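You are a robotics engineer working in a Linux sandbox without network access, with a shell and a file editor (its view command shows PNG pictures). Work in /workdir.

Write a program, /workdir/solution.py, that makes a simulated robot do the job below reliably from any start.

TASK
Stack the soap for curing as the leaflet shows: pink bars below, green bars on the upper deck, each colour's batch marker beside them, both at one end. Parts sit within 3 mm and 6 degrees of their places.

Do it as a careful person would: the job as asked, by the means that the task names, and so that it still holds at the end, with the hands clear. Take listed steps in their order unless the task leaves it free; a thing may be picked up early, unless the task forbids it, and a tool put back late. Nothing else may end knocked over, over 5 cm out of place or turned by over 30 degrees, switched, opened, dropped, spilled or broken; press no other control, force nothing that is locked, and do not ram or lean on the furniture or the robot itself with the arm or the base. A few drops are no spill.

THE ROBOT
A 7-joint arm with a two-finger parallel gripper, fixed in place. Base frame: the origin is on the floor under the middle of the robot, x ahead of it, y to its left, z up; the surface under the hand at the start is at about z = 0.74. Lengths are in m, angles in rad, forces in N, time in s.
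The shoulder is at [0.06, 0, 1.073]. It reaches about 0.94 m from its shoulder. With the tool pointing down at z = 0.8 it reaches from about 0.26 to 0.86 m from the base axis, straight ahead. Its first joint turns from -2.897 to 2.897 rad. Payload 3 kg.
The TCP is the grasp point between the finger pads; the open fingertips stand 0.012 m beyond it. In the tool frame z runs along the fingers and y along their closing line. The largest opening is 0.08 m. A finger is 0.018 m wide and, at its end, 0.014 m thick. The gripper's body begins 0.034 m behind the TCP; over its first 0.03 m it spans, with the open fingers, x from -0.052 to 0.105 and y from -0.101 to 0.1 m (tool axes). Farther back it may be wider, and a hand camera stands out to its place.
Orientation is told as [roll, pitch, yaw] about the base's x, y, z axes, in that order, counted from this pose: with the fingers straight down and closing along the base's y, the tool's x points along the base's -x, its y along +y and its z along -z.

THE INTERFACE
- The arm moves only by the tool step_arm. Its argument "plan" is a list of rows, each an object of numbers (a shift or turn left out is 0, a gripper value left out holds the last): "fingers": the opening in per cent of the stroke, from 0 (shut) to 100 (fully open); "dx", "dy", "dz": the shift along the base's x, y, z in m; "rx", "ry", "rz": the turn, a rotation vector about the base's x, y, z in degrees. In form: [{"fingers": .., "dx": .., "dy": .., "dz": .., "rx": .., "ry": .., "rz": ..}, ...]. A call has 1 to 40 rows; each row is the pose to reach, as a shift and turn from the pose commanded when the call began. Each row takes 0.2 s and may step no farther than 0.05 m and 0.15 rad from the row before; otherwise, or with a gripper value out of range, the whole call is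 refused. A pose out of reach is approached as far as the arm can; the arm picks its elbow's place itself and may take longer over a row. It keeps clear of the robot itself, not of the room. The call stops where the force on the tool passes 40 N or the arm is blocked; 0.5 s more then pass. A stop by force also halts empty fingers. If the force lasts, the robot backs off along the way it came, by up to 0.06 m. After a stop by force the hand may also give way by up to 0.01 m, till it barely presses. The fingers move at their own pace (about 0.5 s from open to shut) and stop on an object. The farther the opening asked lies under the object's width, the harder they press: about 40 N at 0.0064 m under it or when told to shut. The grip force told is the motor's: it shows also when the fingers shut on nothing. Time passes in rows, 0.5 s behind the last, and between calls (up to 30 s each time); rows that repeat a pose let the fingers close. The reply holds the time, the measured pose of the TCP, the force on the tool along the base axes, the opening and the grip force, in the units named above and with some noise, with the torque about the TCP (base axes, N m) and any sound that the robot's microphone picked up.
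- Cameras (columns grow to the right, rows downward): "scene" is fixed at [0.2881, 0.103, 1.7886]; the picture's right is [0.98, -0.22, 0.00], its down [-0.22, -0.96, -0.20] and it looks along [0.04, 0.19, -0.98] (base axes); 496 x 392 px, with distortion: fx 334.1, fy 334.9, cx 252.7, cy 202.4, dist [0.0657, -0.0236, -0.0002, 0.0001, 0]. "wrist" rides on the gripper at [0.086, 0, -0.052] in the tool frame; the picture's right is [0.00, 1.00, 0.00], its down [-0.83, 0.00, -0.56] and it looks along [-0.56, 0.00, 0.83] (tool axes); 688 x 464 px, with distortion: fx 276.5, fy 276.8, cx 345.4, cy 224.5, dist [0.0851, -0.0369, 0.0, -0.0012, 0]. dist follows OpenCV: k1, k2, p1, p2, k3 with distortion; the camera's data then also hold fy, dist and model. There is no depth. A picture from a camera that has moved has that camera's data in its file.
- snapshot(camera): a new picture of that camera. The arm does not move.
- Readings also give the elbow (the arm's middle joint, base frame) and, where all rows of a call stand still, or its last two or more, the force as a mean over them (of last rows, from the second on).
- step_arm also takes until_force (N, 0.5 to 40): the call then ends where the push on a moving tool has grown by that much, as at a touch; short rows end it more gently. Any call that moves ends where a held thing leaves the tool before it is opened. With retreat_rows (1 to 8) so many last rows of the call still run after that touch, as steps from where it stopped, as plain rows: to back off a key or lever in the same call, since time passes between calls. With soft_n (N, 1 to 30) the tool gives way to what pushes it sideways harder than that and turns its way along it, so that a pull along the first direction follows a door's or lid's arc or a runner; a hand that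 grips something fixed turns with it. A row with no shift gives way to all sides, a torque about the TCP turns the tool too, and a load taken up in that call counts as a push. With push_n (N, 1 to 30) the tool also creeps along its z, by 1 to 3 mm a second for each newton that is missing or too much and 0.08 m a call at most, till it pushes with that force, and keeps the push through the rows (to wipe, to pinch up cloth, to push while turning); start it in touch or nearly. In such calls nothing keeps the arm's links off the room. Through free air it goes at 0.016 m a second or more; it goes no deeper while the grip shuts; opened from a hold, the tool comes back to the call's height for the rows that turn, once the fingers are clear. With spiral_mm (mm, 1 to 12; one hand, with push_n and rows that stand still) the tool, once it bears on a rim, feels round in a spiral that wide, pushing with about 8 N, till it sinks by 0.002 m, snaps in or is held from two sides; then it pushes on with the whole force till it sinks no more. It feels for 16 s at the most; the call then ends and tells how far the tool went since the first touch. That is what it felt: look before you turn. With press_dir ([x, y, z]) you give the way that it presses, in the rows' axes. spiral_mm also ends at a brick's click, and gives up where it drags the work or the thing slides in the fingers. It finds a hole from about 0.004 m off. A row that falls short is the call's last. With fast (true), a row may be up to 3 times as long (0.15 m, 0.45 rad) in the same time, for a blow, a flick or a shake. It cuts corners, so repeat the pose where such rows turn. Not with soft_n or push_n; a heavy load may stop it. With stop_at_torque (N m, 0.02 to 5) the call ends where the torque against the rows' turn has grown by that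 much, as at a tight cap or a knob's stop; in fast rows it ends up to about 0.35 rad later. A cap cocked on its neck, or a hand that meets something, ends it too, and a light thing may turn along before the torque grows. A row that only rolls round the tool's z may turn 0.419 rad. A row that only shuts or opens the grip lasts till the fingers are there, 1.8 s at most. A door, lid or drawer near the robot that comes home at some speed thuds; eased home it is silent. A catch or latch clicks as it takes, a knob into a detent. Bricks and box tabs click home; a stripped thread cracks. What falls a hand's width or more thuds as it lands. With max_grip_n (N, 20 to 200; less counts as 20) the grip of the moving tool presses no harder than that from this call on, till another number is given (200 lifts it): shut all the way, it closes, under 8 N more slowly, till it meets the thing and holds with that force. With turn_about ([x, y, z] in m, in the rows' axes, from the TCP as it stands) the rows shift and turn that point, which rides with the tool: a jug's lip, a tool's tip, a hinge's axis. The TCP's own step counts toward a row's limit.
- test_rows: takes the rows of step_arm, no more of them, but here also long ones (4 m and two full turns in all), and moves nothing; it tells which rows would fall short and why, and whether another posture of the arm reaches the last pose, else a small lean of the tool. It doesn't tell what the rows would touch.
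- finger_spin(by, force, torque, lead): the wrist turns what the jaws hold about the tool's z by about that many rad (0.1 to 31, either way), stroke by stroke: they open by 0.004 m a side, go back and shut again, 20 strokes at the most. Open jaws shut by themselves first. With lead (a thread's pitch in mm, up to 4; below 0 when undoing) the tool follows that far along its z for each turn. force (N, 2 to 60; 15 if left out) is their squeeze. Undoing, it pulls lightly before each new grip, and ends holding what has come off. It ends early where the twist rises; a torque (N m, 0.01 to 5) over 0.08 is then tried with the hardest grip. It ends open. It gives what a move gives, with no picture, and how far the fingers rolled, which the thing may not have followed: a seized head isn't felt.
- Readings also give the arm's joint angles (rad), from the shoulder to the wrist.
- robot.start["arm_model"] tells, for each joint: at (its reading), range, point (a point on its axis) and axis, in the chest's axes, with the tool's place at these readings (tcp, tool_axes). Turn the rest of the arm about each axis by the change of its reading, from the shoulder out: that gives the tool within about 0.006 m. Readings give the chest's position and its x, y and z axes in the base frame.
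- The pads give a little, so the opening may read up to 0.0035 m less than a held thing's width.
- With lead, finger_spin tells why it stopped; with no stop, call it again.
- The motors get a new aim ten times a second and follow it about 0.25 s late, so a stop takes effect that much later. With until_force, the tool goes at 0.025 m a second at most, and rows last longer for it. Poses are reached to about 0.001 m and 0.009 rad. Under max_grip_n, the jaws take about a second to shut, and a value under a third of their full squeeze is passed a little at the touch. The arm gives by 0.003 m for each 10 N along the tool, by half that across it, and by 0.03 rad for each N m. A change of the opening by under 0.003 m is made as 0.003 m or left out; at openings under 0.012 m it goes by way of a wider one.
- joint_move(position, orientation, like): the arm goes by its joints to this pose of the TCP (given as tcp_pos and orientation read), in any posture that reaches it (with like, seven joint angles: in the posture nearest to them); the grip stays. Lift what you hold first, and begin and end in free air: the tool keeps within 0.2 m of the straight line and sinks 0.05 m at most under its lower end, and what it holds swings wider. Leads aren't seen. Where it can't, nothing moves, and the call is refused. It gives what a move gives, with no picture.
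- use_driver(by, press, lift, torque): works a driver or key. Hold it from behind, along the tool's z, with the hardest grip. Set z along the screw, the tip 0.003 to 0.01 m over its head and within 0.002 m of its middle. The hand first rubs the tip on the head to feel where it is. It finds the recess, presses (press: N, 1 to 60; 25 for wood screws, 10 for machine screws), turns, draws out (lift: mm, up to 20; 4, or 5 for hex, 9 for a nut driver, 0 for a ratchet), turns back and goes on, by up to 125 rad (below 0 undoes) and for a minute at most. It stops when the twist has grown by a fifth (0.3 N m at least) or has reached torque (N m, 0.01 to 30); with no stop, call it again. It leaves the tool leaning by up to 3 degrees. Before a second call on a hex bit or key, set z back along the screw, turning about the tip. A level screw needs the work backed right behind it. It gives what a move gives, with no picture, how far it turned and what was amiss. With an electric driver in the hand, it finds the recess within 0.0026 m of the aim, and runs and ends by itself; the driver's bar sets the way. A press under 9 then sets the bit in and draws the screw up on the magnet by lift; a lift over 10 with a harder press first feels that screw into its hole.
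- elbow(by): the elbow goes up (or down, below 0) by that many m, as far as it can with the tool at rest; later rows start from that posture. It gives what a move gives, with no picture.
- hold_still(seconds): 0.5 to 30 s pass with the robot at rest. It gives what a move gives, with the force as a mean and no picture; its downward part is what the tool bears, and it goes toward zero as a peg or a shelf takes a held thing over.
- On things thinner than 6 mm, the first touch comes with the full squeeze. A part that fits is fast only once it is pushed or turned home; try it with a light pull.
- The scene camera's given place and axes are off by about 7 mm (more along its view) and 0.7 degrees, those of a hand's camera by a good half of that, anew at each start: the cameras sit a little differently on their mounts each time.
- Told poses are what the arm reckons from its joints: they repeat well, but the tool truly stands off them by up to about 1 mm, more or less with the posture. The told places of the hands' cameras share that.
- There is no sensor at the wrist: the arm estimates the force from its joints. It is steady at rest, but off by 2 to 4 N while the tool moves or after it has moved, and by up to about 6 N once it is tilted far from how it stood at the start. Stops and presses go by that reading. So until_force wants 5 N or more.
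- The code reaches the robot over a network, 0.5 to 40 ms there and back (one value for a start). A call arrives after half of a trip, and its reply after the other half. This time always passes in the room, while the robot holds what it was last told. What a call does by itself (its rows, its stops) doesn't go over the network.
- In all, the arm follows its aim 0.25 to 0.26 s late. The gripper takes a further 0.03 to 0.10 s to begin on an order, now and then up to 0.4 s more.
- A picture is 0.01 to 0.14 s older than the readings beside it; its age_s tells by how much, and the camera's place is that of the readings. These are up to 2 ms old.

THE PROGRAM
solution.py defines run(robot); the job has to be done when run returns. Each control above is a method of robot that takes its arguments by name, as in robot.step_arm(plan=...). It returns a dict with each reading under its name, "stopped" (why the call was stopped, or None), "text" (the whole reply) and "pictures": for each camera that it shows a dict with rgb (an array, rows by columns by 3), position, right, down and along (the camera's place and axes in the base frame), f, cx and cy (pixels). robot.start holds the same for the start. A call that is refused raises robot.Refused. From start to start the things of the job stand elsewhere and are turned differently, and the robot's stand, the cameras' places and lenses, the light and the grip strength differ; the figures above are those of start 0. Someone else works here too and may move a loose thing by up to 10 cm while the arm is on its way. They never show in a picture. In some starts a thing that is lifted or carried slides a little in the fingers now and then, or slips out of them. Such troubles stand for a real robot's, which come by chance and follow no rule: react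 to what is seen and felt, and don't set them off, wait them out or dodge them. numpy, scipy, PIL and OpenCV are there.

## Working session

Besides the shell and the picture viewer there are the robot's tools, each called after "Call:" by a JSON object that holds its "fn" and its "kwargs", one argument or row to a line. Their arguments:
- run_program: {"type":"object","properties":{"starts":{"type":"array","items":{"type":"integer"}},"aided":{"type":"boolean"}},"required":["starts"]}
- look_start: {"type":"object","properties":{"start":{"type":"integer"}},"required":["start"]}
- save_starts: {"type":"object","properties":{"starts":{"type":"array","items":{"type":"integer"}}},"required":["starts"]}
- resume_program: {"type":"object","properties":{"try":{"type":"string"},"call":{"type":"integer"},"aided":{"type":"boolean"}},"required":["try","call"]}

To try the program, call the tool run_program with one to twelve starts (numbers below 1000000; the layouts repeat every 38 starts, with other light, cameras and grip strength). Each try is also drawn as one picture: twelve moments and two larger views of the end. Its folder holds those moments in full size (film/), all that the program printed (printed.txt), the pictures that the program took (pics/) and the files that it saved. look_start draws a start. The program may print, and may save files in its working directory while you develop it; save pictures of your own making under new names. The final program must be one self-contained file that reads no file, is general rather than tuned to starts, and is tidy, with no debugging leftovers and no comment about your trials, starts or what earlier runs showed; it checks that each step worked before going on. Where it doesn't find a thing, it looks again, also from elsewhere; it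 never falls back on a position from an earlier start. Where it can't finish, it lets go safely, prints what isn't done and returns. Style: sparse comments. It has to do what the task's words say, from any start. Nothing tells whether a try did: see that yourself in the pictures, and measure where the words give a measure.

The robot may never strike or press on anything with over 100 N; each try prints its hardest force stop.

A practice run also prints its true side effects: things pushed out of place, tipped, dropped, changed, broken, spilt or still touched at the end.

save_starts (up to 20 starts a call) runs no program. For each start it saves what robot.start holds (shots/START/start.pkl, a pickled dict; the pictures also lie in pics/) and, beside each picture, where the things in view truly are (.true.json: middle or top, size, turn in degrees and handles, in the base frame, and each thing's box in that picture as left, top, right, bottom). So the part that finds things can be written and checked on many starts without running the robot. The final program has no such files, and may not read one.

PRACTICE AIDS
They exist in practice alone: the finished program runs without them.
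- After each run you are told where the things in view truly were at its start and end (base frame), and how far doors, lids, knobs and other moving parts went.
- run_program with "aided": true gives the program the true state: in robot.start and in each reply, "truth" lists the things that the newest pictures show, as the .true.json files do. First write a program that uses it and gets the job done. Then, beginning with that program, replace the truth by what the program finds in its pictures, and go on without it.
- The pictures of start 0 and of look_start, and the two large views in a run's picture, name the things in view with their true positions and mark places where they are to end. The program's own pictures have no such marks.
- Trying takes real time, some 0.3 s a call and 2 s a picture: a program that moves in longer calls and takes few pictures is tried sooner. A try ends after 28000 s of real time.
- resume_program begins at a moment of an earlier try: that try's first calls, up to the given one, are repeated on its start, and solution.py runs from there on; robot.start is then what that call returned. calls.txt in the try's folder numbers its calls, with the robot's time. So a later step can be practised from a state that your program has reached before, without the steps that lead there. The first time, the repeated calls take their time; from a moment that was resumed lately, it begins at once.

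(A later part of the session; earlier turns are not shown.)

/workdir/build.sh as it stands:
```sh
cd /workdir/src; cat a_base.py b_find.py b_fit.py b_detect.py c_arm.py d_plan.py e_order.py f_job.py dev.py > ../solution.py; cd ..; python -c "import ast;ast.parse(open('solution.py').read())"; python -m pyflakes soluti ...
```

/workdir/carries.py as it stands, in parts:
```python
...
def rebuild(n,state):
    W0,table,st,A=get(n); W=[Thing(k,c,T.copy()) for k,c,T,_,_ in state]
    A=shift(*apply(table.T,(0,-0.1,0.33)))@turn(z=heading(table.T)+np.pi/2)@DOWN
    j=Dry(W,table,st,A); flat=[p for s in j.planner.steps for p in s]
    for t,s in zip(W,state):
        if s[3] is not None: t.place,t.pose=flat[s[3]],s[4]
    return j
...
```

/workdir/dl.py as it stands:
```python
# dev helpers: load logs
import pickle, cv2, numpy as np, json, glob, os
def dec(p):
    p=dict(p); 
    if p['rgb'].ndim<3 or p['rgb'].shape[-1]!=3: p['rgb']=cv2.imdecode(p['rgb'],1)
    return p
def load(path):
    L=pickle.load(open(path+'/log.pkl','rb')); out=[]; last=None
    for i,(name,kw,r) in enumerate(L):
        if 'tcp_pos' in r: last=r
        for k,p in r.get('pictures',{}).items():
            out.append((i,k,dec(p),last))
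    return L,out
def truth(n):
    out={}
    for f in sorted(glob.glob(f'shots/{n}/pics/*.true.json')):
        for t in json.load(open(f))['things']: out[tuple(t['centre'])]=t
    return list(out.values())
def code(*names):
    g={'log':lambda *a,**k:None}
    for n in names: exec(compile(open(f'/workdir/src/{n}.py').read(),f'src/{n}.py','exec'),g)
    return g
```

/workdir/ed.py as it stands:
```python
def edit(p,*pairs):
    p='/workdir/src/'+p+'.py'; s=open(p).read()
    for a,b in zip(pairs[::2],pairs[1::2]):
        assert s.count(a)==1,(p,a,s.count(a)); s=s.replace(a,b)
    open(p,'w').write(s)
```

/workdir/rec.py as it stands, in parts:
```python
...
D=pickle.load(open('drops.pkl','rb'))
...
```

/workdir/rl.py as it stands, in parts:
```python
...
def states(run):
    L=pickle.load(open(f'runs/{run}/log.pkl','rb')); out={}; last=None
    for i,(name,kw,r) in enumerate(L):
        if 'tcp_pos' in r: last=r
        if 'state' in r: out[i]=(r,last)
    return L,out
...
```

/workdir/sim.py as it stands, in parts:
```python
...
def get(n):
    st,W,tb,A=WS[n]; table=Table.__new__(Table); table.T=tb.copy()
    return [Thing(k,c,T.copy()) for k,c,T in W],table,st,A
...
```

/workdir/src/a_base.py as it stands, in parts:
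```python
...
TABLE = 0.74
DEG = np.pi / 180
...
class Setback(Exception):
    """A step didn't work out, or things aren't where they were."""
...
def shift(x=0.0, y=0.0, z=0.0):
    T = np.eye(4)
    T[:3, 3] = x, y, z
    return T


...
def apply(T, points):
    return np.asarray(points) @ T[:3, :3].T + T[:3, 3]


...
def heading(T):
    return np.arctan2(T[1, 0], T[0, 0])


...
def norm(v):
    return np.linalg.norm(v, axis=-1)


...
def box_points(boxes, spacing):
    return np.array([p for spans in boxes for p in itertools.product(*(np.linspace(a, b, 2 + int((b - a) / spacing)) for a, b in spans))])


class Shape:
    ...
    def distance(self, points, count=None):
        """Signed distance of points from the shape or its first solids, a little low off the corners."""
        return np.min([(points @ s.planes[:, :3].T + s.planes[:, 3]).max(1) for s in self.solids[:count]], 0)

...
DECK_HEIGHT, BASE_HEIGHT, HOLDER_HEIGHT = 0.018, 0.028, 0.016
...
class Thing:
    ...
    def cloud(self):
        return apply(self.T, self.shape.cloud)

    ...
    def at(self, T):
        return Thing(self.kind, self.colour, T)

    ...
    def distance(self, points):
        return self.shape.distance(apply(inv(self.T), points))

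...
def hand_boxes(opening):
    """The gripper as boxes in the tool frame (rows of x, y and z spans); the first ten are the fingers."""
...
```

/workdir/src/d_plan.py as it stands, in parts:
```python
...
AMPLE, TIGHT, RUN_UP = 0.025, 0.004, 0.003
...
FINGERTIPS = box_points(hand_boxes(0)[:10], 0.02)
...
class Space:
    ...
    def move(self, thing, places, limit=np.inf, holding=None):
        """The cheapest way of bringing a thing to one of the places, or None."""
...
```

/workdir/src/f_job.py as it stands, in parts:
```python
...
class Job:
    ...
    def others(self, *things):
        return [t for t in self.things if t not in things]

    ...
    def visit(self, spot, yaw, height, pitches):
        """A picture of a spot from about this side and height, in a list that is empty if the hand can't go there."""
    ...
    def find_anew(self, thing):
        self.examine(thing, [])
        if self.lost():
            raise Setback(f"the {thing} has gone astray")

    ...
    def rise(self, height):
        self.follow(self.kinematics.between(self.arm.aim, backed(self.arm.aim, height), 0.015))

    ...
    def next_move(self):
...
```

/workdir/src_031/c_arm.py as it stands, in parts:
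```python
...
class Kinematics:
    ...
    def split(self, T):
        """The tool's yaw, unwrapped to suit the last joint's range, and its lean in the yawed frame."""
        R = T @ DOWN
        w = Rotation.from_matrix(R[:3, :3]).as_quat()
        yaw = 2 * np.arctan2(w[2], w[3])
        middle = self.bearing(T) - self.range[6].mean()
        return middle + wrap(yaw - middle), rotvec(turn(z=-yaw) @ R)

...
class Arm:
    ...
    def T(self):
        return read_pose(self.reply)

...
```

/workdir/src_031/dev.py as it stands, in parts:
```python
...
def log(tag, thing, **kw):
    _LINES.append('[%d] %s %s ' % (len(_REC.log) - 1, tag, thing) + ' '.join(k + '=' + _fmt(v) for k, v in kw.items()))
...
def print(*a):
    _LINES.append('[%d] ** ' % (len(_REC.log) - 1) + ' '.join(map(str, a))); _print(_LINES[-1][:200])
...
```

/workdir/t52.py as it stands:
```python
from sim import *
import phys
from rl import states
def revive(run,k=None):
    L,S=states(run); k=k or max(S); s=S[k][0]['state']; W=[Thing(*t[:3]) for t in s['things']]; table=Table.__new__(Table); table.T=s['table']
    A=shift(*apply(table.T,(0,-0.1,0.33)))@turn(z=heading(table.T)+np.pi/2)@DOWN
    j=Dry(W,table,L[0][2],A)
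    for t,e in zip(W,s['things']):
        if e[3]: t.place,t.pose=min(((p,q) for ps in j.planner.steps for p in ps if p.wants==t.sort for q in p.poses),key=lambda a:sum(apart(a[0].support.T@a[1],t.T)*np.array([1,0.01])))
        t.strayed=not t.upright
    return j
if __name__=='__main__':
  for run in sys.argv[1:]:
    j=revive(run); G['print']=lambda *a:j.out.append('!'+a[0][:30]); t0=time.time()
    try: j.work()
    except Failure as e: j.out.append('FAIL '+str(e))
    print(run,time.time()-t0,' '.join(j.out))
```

```bash
cd /workdir; grep -v "offer\|stock\|locate\|down \|load " runs/031_start191/log.txt | awk -F'[][]' '$2>1060 && $2<1200' | cut -c1-190
```

```text
[1071] examined green marker n=4 at=(744.9 234.4 762.3) z=(0.0 -1.0 -0.0)
[1071] MOVE green bar cost=0.05 to=('bar', 'green')
[1072] travel None rows=23 top=943.16
[1077] grip green bar width=26.00 off=(-0.4 0.0 -0.1) r=(-0.2 -0.0 -0.0) lean=0.00 at=(0.0 0.0 45.5)
[1078] travel green bar rows=19 top=958.40
[1085] put green bar sup=0.89 d=(0.1 -1.0 0.0) r=(0.0 0.0 0.0)
[1085] MOVE green bar cost=0.02 to=('bar', 'green')
[1085] travel None rows=17 top=993.30
[1089] grip green bar width=26.00 off=(-0.5 0.1 -0.3) r=(0.1 -0.0 0.1) lean=0.00 at=(0.0 0.0 45.5)
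[1091] travel green bar rows=22 top=958.20
[1099] put green bar sup=0.80 d=(0.6 -0.4 0.0) r=(0.0 0.0 0.2)
[1099] MOVE green bar cost=0.05 to=('bar', 'green')
[1099] travel None rows=18 top=993.22
[1104] grip green bar width=26.00 off=(0.2 -0.1 0.1) r=(0.1 0.0 -0.0) lean=0.00 at=(0.0 0.0 45.5)
[1106] travel green bar rows=31 top=958.60
[1107] ** DROP green bar row 9 of 11 [0.448 0.427 0.958]
[1108] ** STOP the held thing left the tool
[1108] ** Setback: the green bar slipped out.
[1116] ** STOP stopped in row 15: the force on the tool passed its limit at 40 N (the readings are from after the stop); the commanded pose is now the measured one
[1116] ** Setback: the arm stopped: stopped in row 15: the force on the tool passed its limit at 40 N (the readings are from after the stop); the commanded pose is now the measured one.
[1124] ** STOP stopped in row 15: the force on the tool passed its limit at 40 N (the readings are from after the stop); the commanded pose is now the measured one
[1124] ** Setback: the arm stopped: stopped in row 15: the force on the tool passed its limit at 40 N (the readings are from after the stop); the commanded pose is now the measured one.
[1154] ridges green bar a=0.00 b=2.00
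[1154] examined green bar n=4 at=(447.9 428.2 906.1) z=(0.0 -0.0 1.0)
[1154] MOVE green bar cost=3.15 to=('bar', 'green')
[1154] travel None rows=34 top=1045.41
[1159] grip green bar width=26.00 off=(-0.1 0.0 0.6) r=(-0.1 0.0 0.2) lean=0.00 at=(0.0 0.0 58.5)
[1160] travel green bar rows=25 top=972.10
[1168] put green bar sup=0.75 d=(0.2 -0.2 0.0) r=(0.0 0.0 0.1)
[1168] MOVE green bar cost=3.15 to=('bar', 'green')
[1168] travel None rows=15 top=982.07
[1172] grip green bar width=26.00 off=(-0.2 0.2 0.2) r=(-0.1 0.2 -0.0) lean=0.00 at=(0.0 0.0 58.5)
[1174] travel green bar rows=23 top=971.70
[1174] ** DROP green bar row 7 of 20 [0.318 0.34  0.828]
[1175] ** STOP the held thing left the tool
[1175] ** Setback: the green bar slipped out.
```

```bash
cd /workdir; export OMP_NUM_THREADS=1 OPENBLAS_NUM_THREADS=1; python - <<'E'
from t52 import *
L,S=states('031_start191')
for i in range(1108,1140):
    n,kw,r=L[i]
    if 'tcp_pos' in r: print(i,n,len(kw.get('plan',[])),np.round(r['tcp_pos'],3),np.round(np.degrees(r['orientation'])),'q',np.round(r['joint angles'],2),'f',np.round(r['force']),'m',np.round(r['moment'],1),'el',np.round(r['elbow'],2),(r['stopped'] or '')[:20])
    else: print(i,n)
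print(L[1116][2]['text'][:900])
j=revive('031_start191',1115)
for t in j.things:
    print(t,np.round(t.centre,3),t.done)
E
sed -n '1114,1126p' runs/031_start191/calls.txt | cut -c1-200; cat runs/031_start191/printed.txt | tail -3
```

```text
1108 step_arm 11 [0.448 0.427 0.959] [-0. -0. 39.] q [ 0.93  0.22 -0.1   2.09  0.03  0.83  0.13] f [-2. -2.  1.] m [0.2 0.  0. ] el [0.16 0.12 1.36] the held thing left 
1109 step_arm 1 [0.448 0.427 0.969] [-0. -0. 39.] q [ 0.93  0.21 -0.1   2.08  0.02  0.85  0.13] f [-2. -2.  0.] m [0.3 0.  0. ] el [0.15 0.11 1.37] 
1110 step_arm 8 [0.234 0.381 1.01 ] [ 0. 12. 40.] q [ 1.13 -0.2  -0.02  2.43  0.09  1.11  0.37] f [ 0. -4.  1.] m [ 0.5  0.3 -0. ] el [0.07 0.02 1.4 ] 
1111 snapshot
1112 step_arm 7 [0.187 0.553 1.011] [ 0. 12. 20.] q [1.2  0.19 0.1  1.97 0.17 1.12 0.87] f [-1. -3.  1.] m [ 0.4 -0.   0. ] el [0.1  0.13 1.37] 
1113 snapshot
1114 step_arm 5 [0.335 0.633 1.011] [ 0. 12. 40.] q [1.08 0.64 0.09 1.27 0.04 1.43 0.44] f [-0. -2.  1.] m [0.4 0.1 0.1] el [0.17 0.23 1.28] 
1115 snapshot
1116 step_arm 15 [0.405 0.373 0.952] [  1.  12. -35.] q [ 0.91  0.07 -0.14  2.32  0.3   0.81  1.17] f [-2. -2.  3.] m [ 0.3 -0.1 -0. ] el [0.13 0.07 1.38] stopped in row 15: t
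1117 step_arm 1 [0.405 0.373 0.962] [  0.  12. -35.] q [ 0.91  0.05 -0.14  2.31  0.29  0.84  1.18] f [-2. -2.  0.] m [ 0.2 -0.1 -0.1] el [0.13 0.07 1.39] 
1118 step_arm 15 [0.234 0.381 1.011] [-0. 12. 40.] q [ 1.07 -0.2   0.04  2.43  0.1   1.11  0.36] f [ 0. -3.  1.] m [0.4 0.3 0.1] el [0.07 0.02 1.4 ] 
1119 snapshot
1120 step_arm 5 [0.187 0.553 1.011] [-0. 12. 20.] q [1.14 0.19 0.16 1.97 0.16 1.11 0.88] f [-2. -4.  2.] m [ 0.6 -0.2  0. ] el [0.11 0.13 1.37] 
1121 snapshot
1122 step_arm 5 [0.336 0.633 1.011] [ 0. 12. 39.] q [1.08 0.64 0.08 1.27 0.05 1.43 0.44] f [-3. -2.  2.] m [ 0.4 -0.2  0.2] el [0.17 0.23 1.28] 
1123 snapshot
1124 step_arm 15 [0.404 0.372 0.952] [  0.  12. -36.] q [ 0.88  0.06 -0.1   2.32  0.29  0.81  1.18] f [-2. -2.  3.] m [0.3 0.1 0.2] el [0.13 0.07 1.38] stopped in row 15: t
1125 step_arm 1 [0.404 0.372 0.962] [  0.  12. -36.] q [ 0.88  0.05 -0.1   2.31  0.28  0.84  1.2 ] f [-1. -3. -1.] m [0.2 0.1 0.1] el [0.13 0.07 1.38] 
1126 step_arm 15 [0.234 0.381 1.012] [-1. 12. 39.] q [ 1.04 -0.2   0.07  2.42  0.1   1.12  0.36] f [-1. -1.  1.] m [0.2 0.1 0.2] el [0.06 0.02 1.4 ] 
1127 snapshot
1128 step_arm 5 [0.187 0.554 1.011] [-0. 12. 20.] q [1.11 0.19 0.2  1.97 0.15 1.11 0.89] f [-1. -2.  2.] m [ 0.4 -0.   0.2] el [0.11 0.13 1.37] 
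1129 snapshot
1130 step_arm 5 [0.336 0.634 1.011] [-0. 12. 40.] q [1.06 0.64 0.1  1.27 0.03 1.43 0.45] f [-0. -2.  2.] m [0.3 0.2 0. ] el [0.18 0.23 1.28] 
1131 snapshot
1132 step_arm 15 [0.406 0.374 0.952] [  2.  12. -35.] q [ 0.85  0.06 -0.08  2.33  0.3   0.77  1.17] f [-4. -4. 22.] m [ 0.8 -0.6  0. ] el [0.13 0.07 1.38] 
1133 snapshot
1134 step_arm 20 [0.521 0.192 0.968] [-1. -7. 96.] q [ 0.63 -0.02 -0.26  2.4   0.17  0.7  -1.42] f [-3. -2.  0.] m [ 0.2 -0.2  0. ] el [0.13 0.03 1.39] 
1135 snapshot
1136 step_arm 11 [0.718 0.171 1.011] [ 0. 12. 39.] q [ 0.58  0.63 -0.41  1.34  0.15  1.4  -0.51] f [-1. -2.  2.] m [0.3 0.  0.1] el [0.29 0.11 1.28] 
1137 snapshot
1138 elbow 0 [0.718 0.171 1.011] [ 0. 12. 39.] q [ 0.38  0.6  -0.14  1.34 -0.01  1.4  -0.43] f [-1. -3.  1.] m [0.3 0.1 0. ] el [0.29 0.08 1.29] 
1139 step_arm 5 [0.611 0.04  1.011] [-0. 12. 60.] q [ 0.29  0.14 -0.17  2.03 -0.16  1.1  -0.84] f [-0. -2.  1.] m [0.3 0.1 0.1] el [0.18 0.02 1.37] 
clock: 2523.4
tcp_pos: [0.4048, 0.3727, 0.9524]
orientation: [0.009, 0.21, -0.611]
force: [-2.1, -1.7, 2.6]
moment: [0.31, -0.14, -0.05]
width: 0.0799
finger_force: 0.1
joint angles: [0.913, 0.066, -0.14, 2.316, 0.3, 0.813, 1.171]
elbow: [0.1319, 0.074, 1.3829]
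joints allow a turn about the tool's z of: [0.873, -4.712]
chest position: [0.0001, -0.0001, 1.0729]
chest axes: [[1.0, 0.0, 0.0001], [0.0, 1.0, 0.0001], [-0.0001, -0.0001, 1.0]]
stops so far: 1, the hardest at 40 N
stopped in row 15: the force on the tool passed its limit at 40 N (the readings are from after the stop); the commanded pose is now the measured one
deck [0.492 0.373 0.872] True
base [0.492 0.373 0.759] False
leaflet [0.658 0.487 0.873] False
post [0.423 0.52  0.816] True
post [0.623 0.278 0.816] True
pink bar [0.478 0.391 0.794] True
post [0.562 0.227 0.816] True
pink bar [0.419 0.462 0.794] True
post [0.361 0.469 0.816] True
pink bar [0.566 0.285 0.794] True
pink bar [0.448 0.427 0.794] True
pink bar [0.536 0.32  0.794] True
green bar [0.411 0.699 0.774] False
pink bar [0.507 0.356 0.794] True
holder [0.719 0.198 0.748] False
holder [0.332 0.585 0.748] False
green bar [ 0.59  -0.031  0.774] False
green bar [0.507 0.356 0.907] True
green bar [0.566 0.285 0.907] True
green bar [0.137 0.408 0.774] False
pink marker [0.593 0.252 0.78 ] True
green marker [0.745 0.234 0.762] False
1114 2467.7 s step_arm
1115 2467.8 s snapshot
1116 2471.3 s step_arm
1117 2472.2 s step_arm
1118 2473.2 s step_arm
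1119 2474.0 s elbow
1120 2478.6 s step_arm
1121 2479.5 s step_arm
1122 2479.5 s snapshot
1123 2482.8 s step_arm
1124 2484.3 s step_arm
1125 2485.2 s step_arm
1126 2486.5 s step_arm
[1295] ** Setback: the hand met something on its way down behind the green marker.
[1356] ** Not finished: there is no room or reach for moving the green marker.
1357 calls, 382 pictures, 6696 s, cpu 890 s
```

```bash
cd /workdir; for n in 169 192; do ls -la runs/031_start$n | head -12; tail -3 runs/031_start$n/calls.txt; tail -5 runs/031_start$n/printed.txt; done; free -m; grep -h cpu runs/03[01]*/printed.txt
```

```text
total 1508
drwxr-xr-x   4 agent agent    4096 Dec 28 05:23 .
drwxr-xr-x 114 agent agent    4096 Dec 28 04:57 ..
-rw-r--r--   1 agent agent    4624 Jan  1  1970 calls.txt
drwxr-xr-x   2 agent agent    4096 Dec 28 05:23 film
-rw-r--r--   1 agent agent 1399231 Jan  1  1970 film.png
drwxr-xr-x   2 agent agent    4096 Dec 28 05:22 pics
-rw-r--r--   1 agent agent     444 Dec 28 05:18 printed.txt
-rw-r--r--   1 agent agent  113418 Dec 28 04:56 solution.py
229 559.2 s snapshot
230 562.6 s step_arm
231 562.6 s snapshot
[70] ** STOP the held thing left the tool
[70] ** Setback: the pink marker slipped out.
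[193] ** DROP pink marker row 1 of 20 [0.501 0.031 0.828]
[194] ** STOP the held thing left the tool
[194] ** Setback: the pink marker slipped out.
total 1528
drwxr-xr-x   4 agent agent    4096 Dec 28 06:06 .
drwxr-xr-x 114 agent agent    4096 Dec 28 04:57 ..
-rw-r--r--   1 agent agent   11698 Jan  1  1970 calls.txt
drwxr-xr-x   2 agent agent    4096 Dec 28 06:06 film
-rw-r--r--   1 agent agent 1401223 Jan  1  1970 film.png
drwxr-xr-x   2 agent agent   16384 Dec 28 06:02 pics
-rw-r--r--   1 agent agent    1176 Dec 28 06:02 printed.txt
-rw-r--r--   1 agent agent  113418 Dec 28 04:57 solution.py
561 1385.8 s snapshot
562 1387.4 s step_arm
563 1387.4 s snapshot
[489] ** STOP the held thing left the tool
[489] ** Setback: the pink marker slipped out.
[528] ** DROP pink marker row 7 of 20 [0.519 0.292 0.848]
[529] ** STOP the held thing left the tool
[529] ** Setback: the pink marker slipped out.
               total        used        free      shared  buff/cache   available
Mem:            3984         370        2670          13        1187        3613
Swap:              0           0           0
141 calls, 40 pictures, 523 s, cpu 104 s
390 calls, 100 pictures, 1054 s, cpu 98 s
346 calls, 82 pictures, 931 s, cpu 68 s
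388 calls, 98 pictures, 1125 s, cpu 116 s
281 calls, 82 pictures, 773 s, cpu 95 s
303 calls, 72 pictures, 819 s, cpu 69 s
287 calls, 68 pictures, 774 s, cpu 61 s
374 calls, 96 pictures, 942 s, cpu 76 s
276 calls, 68 pictures, 752 s, cpu 59 s
322 calls, 80 pictures, 833 s, cpu 65 s
355 calls, 93 pictures, 957 s, cpu 88 s
278 calls, 68 pictures, 748 s, cpu 57 s
1363 calls, 376 pictures, 9785 s, cpu 2050 s
1444 calls, 470 pictures, 8615 s, cpu 1177 s
1414 calls, 417 pictures, 7636 s, cpu 802 s
962 calls, 292 pictures, 5670 s, cpu 507 s
203 calls, 61 pictures, 842 s, cpu 84 s
429 calls, 115 pictures, 2084 s, cpu 205 s
660 calls, 194 pictures, 9531 s, cpu 3511 s
1357 calls, 382 pictures, 6696 s, cpu 890 s
2455 calls, 788 pictures, 9260 s, cpu 1334 s
824 calls, 245 pictures, 4150 s, cpu 508 s
```

```bash
cd /workdir; export OMP_NUM_THREADS=1 OPENBLAS_NUM_THREADS=1; cat > /tmp/e.py <<'E'
from ed import edit
edit('f_job','''        base = self.planner.base.T @ shift(z=-BASE_HEIGHT)
        return [view for spot, yaw, height in stations
                for view in self.visit(apply(base, spot), heading(base) + (yaw + swing) * DEG, height, (12, 0, -12, -24))]
''','''        base = self.planner.base.T @ shift(z=-BASE_HEIGHT)
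        # A lost thing may lie on top of the others.
        lowest = max(t.cloud[:, 2].max() for t in self.things if t.kind != "leaflet") + 0.16 - TABLE
        return [view for spot, yaw, height in stations
                for view in self.visit(apply(base, spot), heading(base) + (yaw + swing) * DEG, max(height, lowest - spot[2]), (12, 0, -12, -24))]
''','''        stopped = self.arm.move(shift(*move.way) @ T, until_force=10)
        thing.T = shift(*(self.arm.T - T)[:2, 3]) @ thing.T
        log("pushed", thing, stopped=bool(stopped), way=1000 * move.way, at=1000 * thing.centre, lean=np.arccos(-T[2, 2]) / DEG)
        self.moves += 1
        self.arm.move(shift(*(-RUN_UP * move.way / norm(move.way))) @ self.arm.aim)
        self.rise(0.06)
        self.find_anew(thing)
''','''        self.arm.move(shift(*move.way) @ T, until_force=10)
        before, thing.T = thing.T, shift(*(self.arm.T - T)[:2, 3]) @ thing.T
        log("pushed", thing, way=1000 * move.way, at=1000 * thing.centre)
        self.arm.move(shift(*(-RUN_UP * move.way / norm(move.way))) @ self.arm.aim)
        self.rise(0.06)
        self.find_anew(thing)
        if self.things[-1].distance(thing.at(before).cloud).max() < 0.004:
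            self.planner.barred.append(T)
            raise Setback(f"the {thing} doesn't give way")
        self.moves += 1
''')
E
python /tmp/e.py; grep marker rec.txt | sort -k2 -n | cut -c1-200
```

```text
marker 0 True L12 p at [-75   6  23] z=[0.5 0.3 0.8] 1mv 1s pM/21,25
marker 1 True L9 p at [ -7 -44  34] z=[-0.6  0.7 -0.4] 2mv 3s PUSHpM63~75/140 pM/25,25
marker 2 False L3 g at [323 142   9] z=[-1.  -0.  -0.1] 6mv 37s gB gB gB gB gB gB4 FAIL green marker
marker 3 True L0 g at [311 143  25] z=[-0.  0.  1.] 1mv 0s gM
marker 4 False L18 g at [188 -11  25] z=[0. 0. 1.] 0mv 3s gM10/60,60 !Setback: the arm doesn't get t gM10/60,60 !Setback: the arm doesn't get t gM10/60,60 !Setback: the arm doesn't get t gM10/60,60 !S
marker 5 True L15 g at [314  44  22] z=[ 1. -0.  0.] 1mv 2s gM9/20,70
marker 6 True L9 g at [307 -50  22] z=[ 0. -1.  0.] 2mv 1s gM>table gM7/15,75
marker 7 False L11 g at [208   1  22] z=[ 0.9  0.2 -0.5] 6mv 28s gB gB gB gB gB gB FAIL green marker
marker 8 True L5 p at [-292  -24   21] z=[ 0.6 -0.8  0. ] 11mv 134s pB pB4(21s) ~ gB>table(16s) pM6/21,20>table pM13/25,70>holder pB6 pM/20,20>deck pM
marker 9 False L17 p at [190 -55  36] z=[ 0.9 -0.3 -0.2] 1mv 240s pB>table(230s) FAIL TIME
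marker 10 True L18 g at [342  85  22] z=[ 0. -1.  0.] 1mv 10s gM5/40,50
marker 11 True L1 p at [-31  28  32] z=[ 0. -0.  1.] 1mv 2s pM
marker 12 True L3 g at [126 -98 149] z=[-1.   0.  -0.1] 1mv 37s gM8/42,55(32s)
marker 13 True L16 g at [236 -34   9] z=[-1.  -0.  -0.1] 3mv 99s gB/30,30>table(62s) PUSHgM35~19/0(28s) gM9/31,65
marker 14 False L16 p at [ 127 -169   21] z=[ 0.8 -0.5  0.3] 1mv 240s P>deck(221s) FAIL TIME
marker 15 True L13 p at [ 27 -13  34] z=[-1. -0.  0.] 2mv 16s pM13/15,75>deck pM
marker 16 True L10 p at [19 -4 25] z=[-0.  0.  1.] 1mv 3s pM
marker 17 True L16 p at [-293  -17    9] z=[ 1.   0.  -0.1] 4mv 83s P>deck(37s) gB>table(34s) pM13/21,75>holder pM
marker 18 True L6 p at [ -75 -137   23] z=[ 0.8  0.2 -0.5] 5mv 185s gB>table(52s) gB>table(111s) pM5/12,25>table(10s) pM13/25,70>deck pM
marker 19 False L7 p at [-215   66   22] z=[ 0. -1.  0.] 7mv 240s P>deck(46s) P>deck(42s) pB(75s) gB>table(43s) pM10/25,65>holder pB(9s) pB FAIL TIME
marker 20 True L4 p at [-322  193    9] z=[-1.   0.  -0.1] 3mv 27s pM7>table pM13/25,70>holder(9s) pM4/20,20(10s)
marker 21 False L15 p at [-115   34    9] z=[ 1.  -0.  -0.1] 2mv 240s pB(95s) pB(78s) FAIL TIME
marker 22 True L6 p at [-132 -116   15] z=[0.9 0.2 0.4] 2mv 22s pM7/20,45>deck(15s) pM
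marker 23 False L13 p at [-193  -36   22] z=[ 0. -1.  0.] 1mv 240s pB4>table(148s) FAIL TIME
marker 24 True L5 p at [  71 -118   25] z=[ 0. -0.  1.] 1mv 2s pM
marker 25 False L1 g at [184 -30  17] z=[ 0.7 -0.5  0.5] 5mv 240s gB(51s) gB(33s) gB(35s) gB(64s) gB(38s) FAIL TIME
marker 26 False L8 g at [219 -22   9] z=[-1.  -0.  -0.1] 6mv 125s gB(12s) gB(14s) gB(19s) gB(29s) gB(15s) gB5/15,15(13s) FAIL green marker
marker 27 False L13 p at [-309  -48    9] z=[ 1.  -0.  -0.1] 3mv 240s gB4>table(94s) P>deck(19s) gB9/30,30>table(26s) FAIL TIME
marker 28 True L16 g at [291  71  25] z=[-0.  0.  1.] 1mv 4s gM
marker 29 False L0 p at [-191 -112    9] z=[ 1.   0.  -0.1] 11mv 240s PUSHpM21~21/0 PUSHpM21~21/0 PUSHpM21~21/0(8s) PUSHpM21~21/0(16s) PUSHpM21~21/0 PUSHpM21~21/0(21s) PUSHpM21~21/0(34s) PUSHpM21~21/0
marker 30 False L3 p at [132  80  19] z=[ 0.8  0.  -0.6] 1mv 240s pB4>table(196s) FAIL TIME
marker 31 True L17 g at [264 100   9] z=[ 1.   0.  -0.1] 2mv 139s gM>table(9s) gM9/25,70
marker 32 False L1 g at [181 -35  20] z=[0.8 0.  0.6] 13mv 240s PUSHgM56~56/0(11s) PUSHgM56~56/0(10s) PUSHgM56~56/0(11s) PUSHgM56~56/0(11s) PUSHgM56~56/0(12s) PUSHgM56~56/0 PUSHgM56~56/0 PUSHgM56~56/0
marker 33 False L7 p at [-204   -6   19] z=[-0.8 -0.  -0.6] 2mv 240s P>deck(102s) P>deck(99s) FAIL TIME
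marker 34 True L0 p at [-254  -63    9] z=[-1.  -0.  -0.1] 3mv 27s pM>table(9s) pM13/25,70>holder pM5/25,25
marker 35 True L5 p at [  96 -101   25] z=[-0.  0.  1.] 1mv 6s pM
marker 36 True L2 p at [ -98 -108   25] z=[0. 0. 1.] 1mv 3s pM
marker 37 False L13 g at [234  79  24] z=[-0.6  0.  -0.8] 7mv 240s gB(34s) gB(26s) gB(25s) gB(42s) gB4(39s) gB5/15,15(15s) STIRgM126~126/0(28s) FAIL TIME
marker 38 True L8 g at [350 -17   9] z=[ 1.   0.  -0.1] 1mv 9s gM8/46,50
marker 39 False L9 p at [-332   79    9] z=[ 1.  -0.  -0.1] 25mv 240s PUSHpM35~35/0(10s) PUSHpM35~35/0(9s) PUSHpM35~35/0(11s) PUSHpM35~35/0(12s) PUSHpM35~35/0(11s) PUSHpM35~35/0(11s) PUSHpM35~35/0(10s
marker 40 True L14 p at [-299  169   25] z=[-0.  0.  1.] 1mv 1s pM
marker 41 True L18 g at [233  -7  16] z=[ 0.9 -0.5 -0. ] 8mv 215s gB>table(53s) PUSHgM105~95/28(13s) gB>table(52s) PUSHgM84~79/1(30s) PUSHgM105~89/0(30s) PUSHgM91~33/1(24s) gM6>table gM8/45,50
marker 42 True L15 p at [ 17 -18  44] z=[ 0.  -0.5  0.8] 1mv 2s pM/13,20
marker 43 False L12 p at [-174   49    9] z=[ 1.  -0.  -0.1] 6mv 141s pB pB(13s) pB(17s) pB(30s) pB4(20s) pB5(25s) FAIL pink marker
marker 44 False L1 p at [ 5 25 37] z=[ 1.   0.  -0.1] 3mv 240s pB(16s) PUSHpM21(22s) P>deck(160s) FAIL TIME
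marker 45 False L10 g at [188 -33   9] z=[-1.  -0.  -0.1] 6mv 180s gB(9s) gB(16s) gB(19s) gB(19s) gB(37s) gB5(26s) FAIL green marker
marker 46 True L17 g at [331 140  22] z=[0. 1. 0.] 2mv 6s gM9/20,70>deck gM
marker 47 False L14 g at [219 -22   9] z=[-1.  -0.  -0.1] 7mv 166s gB(8s) gB(11s) gB gB(14s) gB gB5/15,15 STIRgM21~17/16(18s) FAIL green marker
marker 48 True L6 p at [  49 -132    9] z=[ 1.  -0.  -0.1] 6mv 205s gB>table(112s) P>deck(54s) pM8>table pM15/20,75>deck pM/25,25>base(22s) pM
marker 49 False L6 p at [-172 -129   25] z=[-0.7  0.6 -0.3] 6mv 240s pB5>table(50s) PUSHpM126~126/16 pB4(41s) STIRgB133~121/90(104s) gB10/15,75>table gB11/45,45>table FAIL TIME
marker 50 False L15 p at [-55 -22  53] z=[ 0.  0. -1.] 3mv 240s pB(26s) pB(55s) gB4>table(94s) FAIL TIME
marker 51 False L18 g at [220 -11  15] z=[ 0.9 -0.4  0. ] 7mv 240s PUSHgM77~73/26(15s) gB(20s) gB(18s) gB(32s) gB(67s) gB(43s) gB4(32s) FAIL TIME
marker 52 False L11 g at [284  89   9] z=[ 1.  -0.  -0.1] 3mv 240s gB(85s) gB(59s) gB(80s) FAIL TIME
marker 53 True L0 p at [-287 -107    9] z=[-1.  -0.  -0.1] 3mv 41s pM8>table(12s) pM14/20,75>holder(10s) pM5/25,25(12s)
marker 54 True L2 g at [300  76  22] z=[-0.  1.  0.] 4mv 39s PUSHgM63(21s) gM/15,15>table(8s) gM8/30,60>deck gM
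marker 55 True L16 p at [212 -97   9] z=[-1.   0.  -0.1] 4mv 68s gB4/15,15>table(38s) gB>table(22s) pM14/21,75>holder pM
marker 56 False L14 p at [-175   76    9] z=[ 1.   0.  -0.1] 6mv 93s pB(11s) pB(12s) pB(10s) pB(14s) pB4(14s) pB5 FAIL pink marker
marker 57 True L13 p at [113  -4  34] z=[-1.  0.  0.] 3mv 6s pM5>table pM13/25,70>deck pM
marker 58 True L4 g at [276  -4  22] z=[ 0.9  0.4 -0.3] 3mv 123s gB>table(91s) gM5/27,0>table(22s) gM8/45,50
marker 59 False L11 p at [171 -64  25] z=[ 0. -0. -1.] 4mv 240s PUSHpM105(14s) pB(88s) pB(62s) pB(62s) FAIL TIME
```

```bash
cd /workdir; export OMP_NUM_THREADS=1 OPENBLAS_NUM_THREADS=1; cat carries.py | head -30; cat > t80.py <<'E'
from rec import *
import cProfile,pstats
for a in sys.argv[1:]:
    k,i=a.split(':'); n,state,h=D[k,int(i)]; j=rebuild(n,state); th=j.things[h]; th.strayed=True
    pr=cProfile.Profile(); pr.enable(); m=j.next_move(); pr.disable()
    print(a,type(m).__name__,m.thing)
    if isinstance(m,Push):
        T=m.thing.T@m.tool; tips=apply(T,FINGERTIPS); print('way',m.way,'tip z',tips[:,2].min(),'thing z',m.thing.cloud[:,2].min(),m.thing.cloud[:,2].max(),'lean',np.degrees(np.arccos(-T[2,2])))
        print([round(1000*m.thing.distance(apply(shift(*(s*m.way))@T,box_points(hand_boxes(0)[:10],0.002))).min(),1) for s in np.linspace(0,1,6)])
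    else: pstats.Stats(pr).sort_stats('cumtime').print_stats(22)
E
timeout 550 python t80.py marker:29 marker:39 marker:32 marker:23 2>&1 | cut -c1-150 | grep -v "^$"
```

```text
# record every carry of the dry runs
from sim import *
def pack(j):
    P=j.planner; flat=[p for s in P.steps for p in s]
    return [(t.kind,t.colour,t.T.copy(),flat.index(t.place) if t.place in flat else None,t.pose) for t in j.things]
def rebuild(n,state):
    W0,table,st,A=get(n); W=[Thing(k,c,T.copy()) for k,c,T,_,_ in state]
    A=shift(*apply(table.T,(0,-0.1,0.33)))@turn(z=heading(table.T)+np.pi/2)@DOWN
    j=Dry(W,table,st,A); flat=[p for s in j.planner.steps for p in s]
    for t,s in zip(W,state):
        if s[3] is not None: t.place,t.pose=flat[s[3]],s[4]
    return j
if __name__=='__main__':
    out=[]
    _t=Job.travel
    def travel(s,T,opening=None):
        if s.held: out.append((n,pack(s),s.things.index(s.held),s.in_hand.copy(),[s.arm.aim]+s.route(T,None,True)))
        _t(s,T,opening)
    Dry.travel=travel
    for n in map(int,sys.argv[2:]): print(n,dry(*get(n))[1],flush=True)
    pickle.dump(out,open(sys.argv[1],'wb'))
marker:29 Move green bar
         4882041 function calls (4879306 primitive calls) in 19.442 seconds
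   Ordered by: cumulative time
   List reduced from 257 to 22 due to restriction <22>
   ncalls  tottime  percall  cumtime  percall filename:lineno(function)
        1    0.000    0.000   19.443   19.443 src/f_job.py:395(next_move)
        1    0.000    0.000   19.443   19.443 src/e_order.py:168(next_move)
        1    0.000    0.000   19.443   19.443 src/e_order.py:128(retrieve)
      3/2    0.000    0.000   19.425    9.713 src/e_order.py:5(first)
      4/3    0.000    0.000   19.425    6.475 {built-in method builtins.next}
        4    0.000    0.000   15.938    3.984 src/e_order.py:135(<lambda>)
        4    0.000    0.000   15.937    3.984 src/e_order.py:90(push)
        4    0.003    0.001   15.640    3.910 src/d_plan.py:257(push)
        2    0.000    0.000   13.862    6.931 src/e_order.py:104(make_way)
2625/2042    0.007    0.000   12.704    0.006 {built-in method builtins.all}
     9559    0.208    0.000   11.445    0.001 src/d_plan.py:125(gaps)
       12    0.354    0.029   11.107    0.926 src/d_plan.py:234(pushers)
      106    0.014    0.000   10.362    0.098 src/d_plan.py:252(<genexpr>)
     1703    0.044    0.000   10.321    0.006 src/d_plan.py:227(sweeps)
    12504    4.156    0.000    8.619    0.001 src/d_plan.py:13(box_gaps)
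     4532    0.015    0.000    7.522    0.002 src/d_plan.py:232(<genexpr>)
     4532    0.009    0.000    7.494    0.002 src/d_plan.py:231(<genexpr>)
   389889    6.134    0.000    6.134    0.000 {method 'reduce' of 'numpy.ufunc' objects}
        3    0.000    0.000    5.564    1.855 src/e_order.py:136(<genexpr>)
4683/2541    0.008    0.000    5.242    0.002 {built-in method builtins.any}
     1877    0.017    0.000    5.129    0.003 src/d_plan.py:155(rate)
       77    0.008    0.000    4.613    0.060 src/d_plan.py:208(can_take)
marker:39 Push pink marker
way [-0.00283257  0.03488519  0.        ] tip z 0.7554999999999998 thing z 0.7399424723769935 0.7587565987212727 lean 14.999999999999945
[np.float64(0.9), np.float64(-0.1), np.float64(0.2), np.float64(0.6), np.float64(0.6), np.float64(0.6)]
marker:32 Move green bar
         2035266 function calls (2033284 primitive calls) in 7.634 seconds
   Ordered by: cumulative time
   List reduced from 254 to 22 due to restriction <22>
   ncalls  tottime  percall  cumtime  percall filename:lineno(function)
        1    0.000    0.000    7.634    7.634 src/f_job.py:395(next_move)
        1    0.000    0.000    7.634    7.634 src/e_order.py:168(next_move)
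        1    0.000    0.000    7.634    7.634 src/e_order.py:128(retrieve)
      3/2    0.000    0.000    7.621    3.811 src/e_order.py:5(first)
      4/3    0.000    0.000    7.621    2.540 {built-in method builtins.next}
        4    0.000    0.000    5.792    1.448 src/e_order.py:135(<lambda>)
        4    0.000    0.000    5.791    1.448 src/e_order.py:90(push)
        2    0.000    0.000    5.777    2.888 src/e_order.py:104(make_way)
        4    0.003    0.001    5.766    1.441 src/d_plan.py:257(push)
  499/252    0.002    0.000    4.586    0.018 {built-in method builtins.all}
3726/1993    0.005    0.000    3.867    0.002 {built-in method builtins.any}
     3464    0.056    0.000    3.566    0.001 src/d_plan.py:125(gaps)
       82    0.009    0.000    3.415    0.042 src/d_plan.py:208(can_take)
       55    0.000    0.000    3.409    0.062 src/d_plan.py:212(frees)
      133    0.001    0.000    3.408    0.026 src/d_plan.py:214(<genexpr>)
     1368    0.012    0.000    3.287    0.002 src/d_plan.py:155(rate)
     1447    0.005    0.000    3.275    0.002 src/d_plan.py:210(<genexpr>)
     1347    0.015    0.000    2.809    0.002 src/d_plan.py:142(room)
     3979    1.205    0.000    2.576    0.001 src/d_plan.py:13(box_gaps)
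   200404    2.527    0.000    2.527    0.000 {method 'reduce' of 'numpy.ufunc' objects}
       12    0.433    0.036    1.896    0.158 src/d_plan.py:234(pushers)
        3    0.000    0.000    1.844    0.615 src/e_order.py:136(<genexpr>)
marker:23 Move pink bar
         6158579 function calls (6155970 primitive calls) in 22.836 seconds
   Ordered by: cumulative time
   List reduced from 255 to 22 due to restriction <22>
   ncalls  tottime  percall  cumtime  percall filename:lineno(function)
        1    0.000    0.000   22.837   22.837 src/f_job.py:395(next_move)
        1    0.000    0.000   22.837   22.837 src/e_order.py:168(next_move)
        1    0.000    0.000   22.837   22.837 src/e_order.py:128(retrieve)
      3/2    0.000    0.000   22.819   11.409 src/e_order.py:5(first)
      4/3    0.000    0.000   22.819    7.606 {built-in method builtins.next}
        6    0.000    0.000   19.625    3.271 src/e_order.py:135(<lambda>)
        6    0.000    0.000   19.625    3.271 src/e_order.py:90(push)
        6    0.004    0.001   18.750    3.125 src/d_plan.py:257(push)
        2    0.000    0.000   18.238    9.119 src/e_order.py:104(make_way)
3117/2375    0.009    0.000   14.568    0.006 {built-in method builtins.all}
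       16    0.624    0.039   13.943    0.871 src/d_plan.py:234(pushers)
    14085    0.306    0.000   13.466    0.001 src/d_plan.py:125(gaps)
      194    0.016    0.000   12.689    0.065 src/d_plan.py:252(<genexpr>)
     1996    0.049    0.000   12.667    0.006 src/d_plan.py:227(sweeps)
    18529    5.040    0.000   10.156    0.001 src/d_plan.py:13(box_gaps)
     5782    0.017    0.000    9.044    0.002 src/d_plan.py:232(<genexpr>)
     5782    0.010    0.000    9.009    0.002 src/d_plan.py:231(<genexpr>)
   515572    6.927    0.000    6.927    0.000 {method 'reduce' of 'numpy.ufunc' objects}
     1788    0.017    0.000    5.621    0.003 src/d_plan.py:155(rate)
4433/2568    0.008    0.000    5.613    0.002 {built-in method builtins.any}
     1695    0.031    0.000    5.078    0.003 src/d_plan.py:142(room)
      106    0.011    0.000    5.019    0.047 src/d_plan.py:208(can_take)
```

```bash
cd /workdir; export OMP_NUM_THREADS=1 OPENBLAS_NUM_THREADS=1; cat > /tmp/e.py <<'E'
from ed import edit
edit('d_plan','''                if top > z + 0.002:
''','''                if top > z + (0.005 if thing.kind == "bar" else 0.008):
''')
E
python /tmp/e.py; (python sim.py 0 1 2 3 4 5 6 7 8 9 > o0.txt & python sim.py 10 11 12 13 14 15 16 17 18 19 > o1.txt; wait); cat o0.txt o1.txt | cut -c1-220; sh build.sh
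```

```text
0 23 moves 29s 1099 rows low 23/23 0.2s n=21 pB4 pB5 gB/15,15>table P>deck gB>table pM10/25,70>holder pM5/25,25 gB4
1 19 moves 15s 945 rows low 19/19 0.1s n=21 pB5 gM4/25,25 gB4
2 19 moves 16s 914 rows low 19/19 0.1s n=21 pB4 gB4
3 21 moves 19s 1009 rows low 21/21 0.1s n=21 pB5 pB5 P>deck pM4/25,25 gB/15,15>table gM4/30,30 gB4
4 19 moves 14s 915 rows low 19/19 0.1s n=21 pB4 pB5 gB5/15,15
5 19 moves 13s 928 rows low 18/19 0.1s n=19 pM4/13,10 pB4 pB6 gB5/15,15
6 22 moves 23s 1032 rows low 22/22 0.1s n=20 pB4 P>deck gB>table pM7/30,30>deck
7 19 moves 13s 891 rows low 19/19 0.1s n=21 pM/20,20 pB4 pB4 gB5 gB5/15,15
8 19 moves 13s 888 rows low 19/19 0.1s n=19 pB5 pB5 gB5/15,15
9 23 moves 15s 1115 rows low 23/23 0.1s n=21 pB5 P>deck P/15,15>deck gM7/31,30>holder gB>table gB5/15,15
10 19 moves 13s 891 rows low 19/19 0.1s n=20 pM11/34,20 pB4 gM/25,25 gB5
11 20 moves 15s 994 rows low 19/20 0.1s n=22 pM/14,10 pB4 pB5 gB4>table gM/19,10
12 21 moves 13s 992 rows low 21/21 0.1s n=20 pB4 pB5 gB>table gB4>table gB5/15,15
13 19 moves 14s 891 rows low 19/19 0.1s n=20 pB4 pB4 gM/21,20 gB4 gB5/15,15
14 20 moves 13s 927 rows low 20/20 0.1s n=20 pB4 pB5 gB>table gB5/15,15
15 20 moves 14s 1010 rows low 20/20 0.1s n=23 pB4 pB5 pB5 gB4>table gB5/15,15
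16 22 moves 21s 1118 rows low 22/22 0.2s n=23 pB4 pB4 gB>table P>deck pM13/55,55>deck gM/20,20 gB5/15,15 gB7/15,15
17 20 moves 11s 1016 rows low 20/20 0.1s n=22 pB5 pB5 gB>table gB5 gB6/15,15
18 20 moves 15s 979 rows low 19/20 0.1s n=20 pM/13,10 gB6/15,15>table gB4
19 19 moves 13s 876 rows low 19/19 0.1s n=19 pM/13,10 pB4 pB5 gM4 gB5/15,15
```

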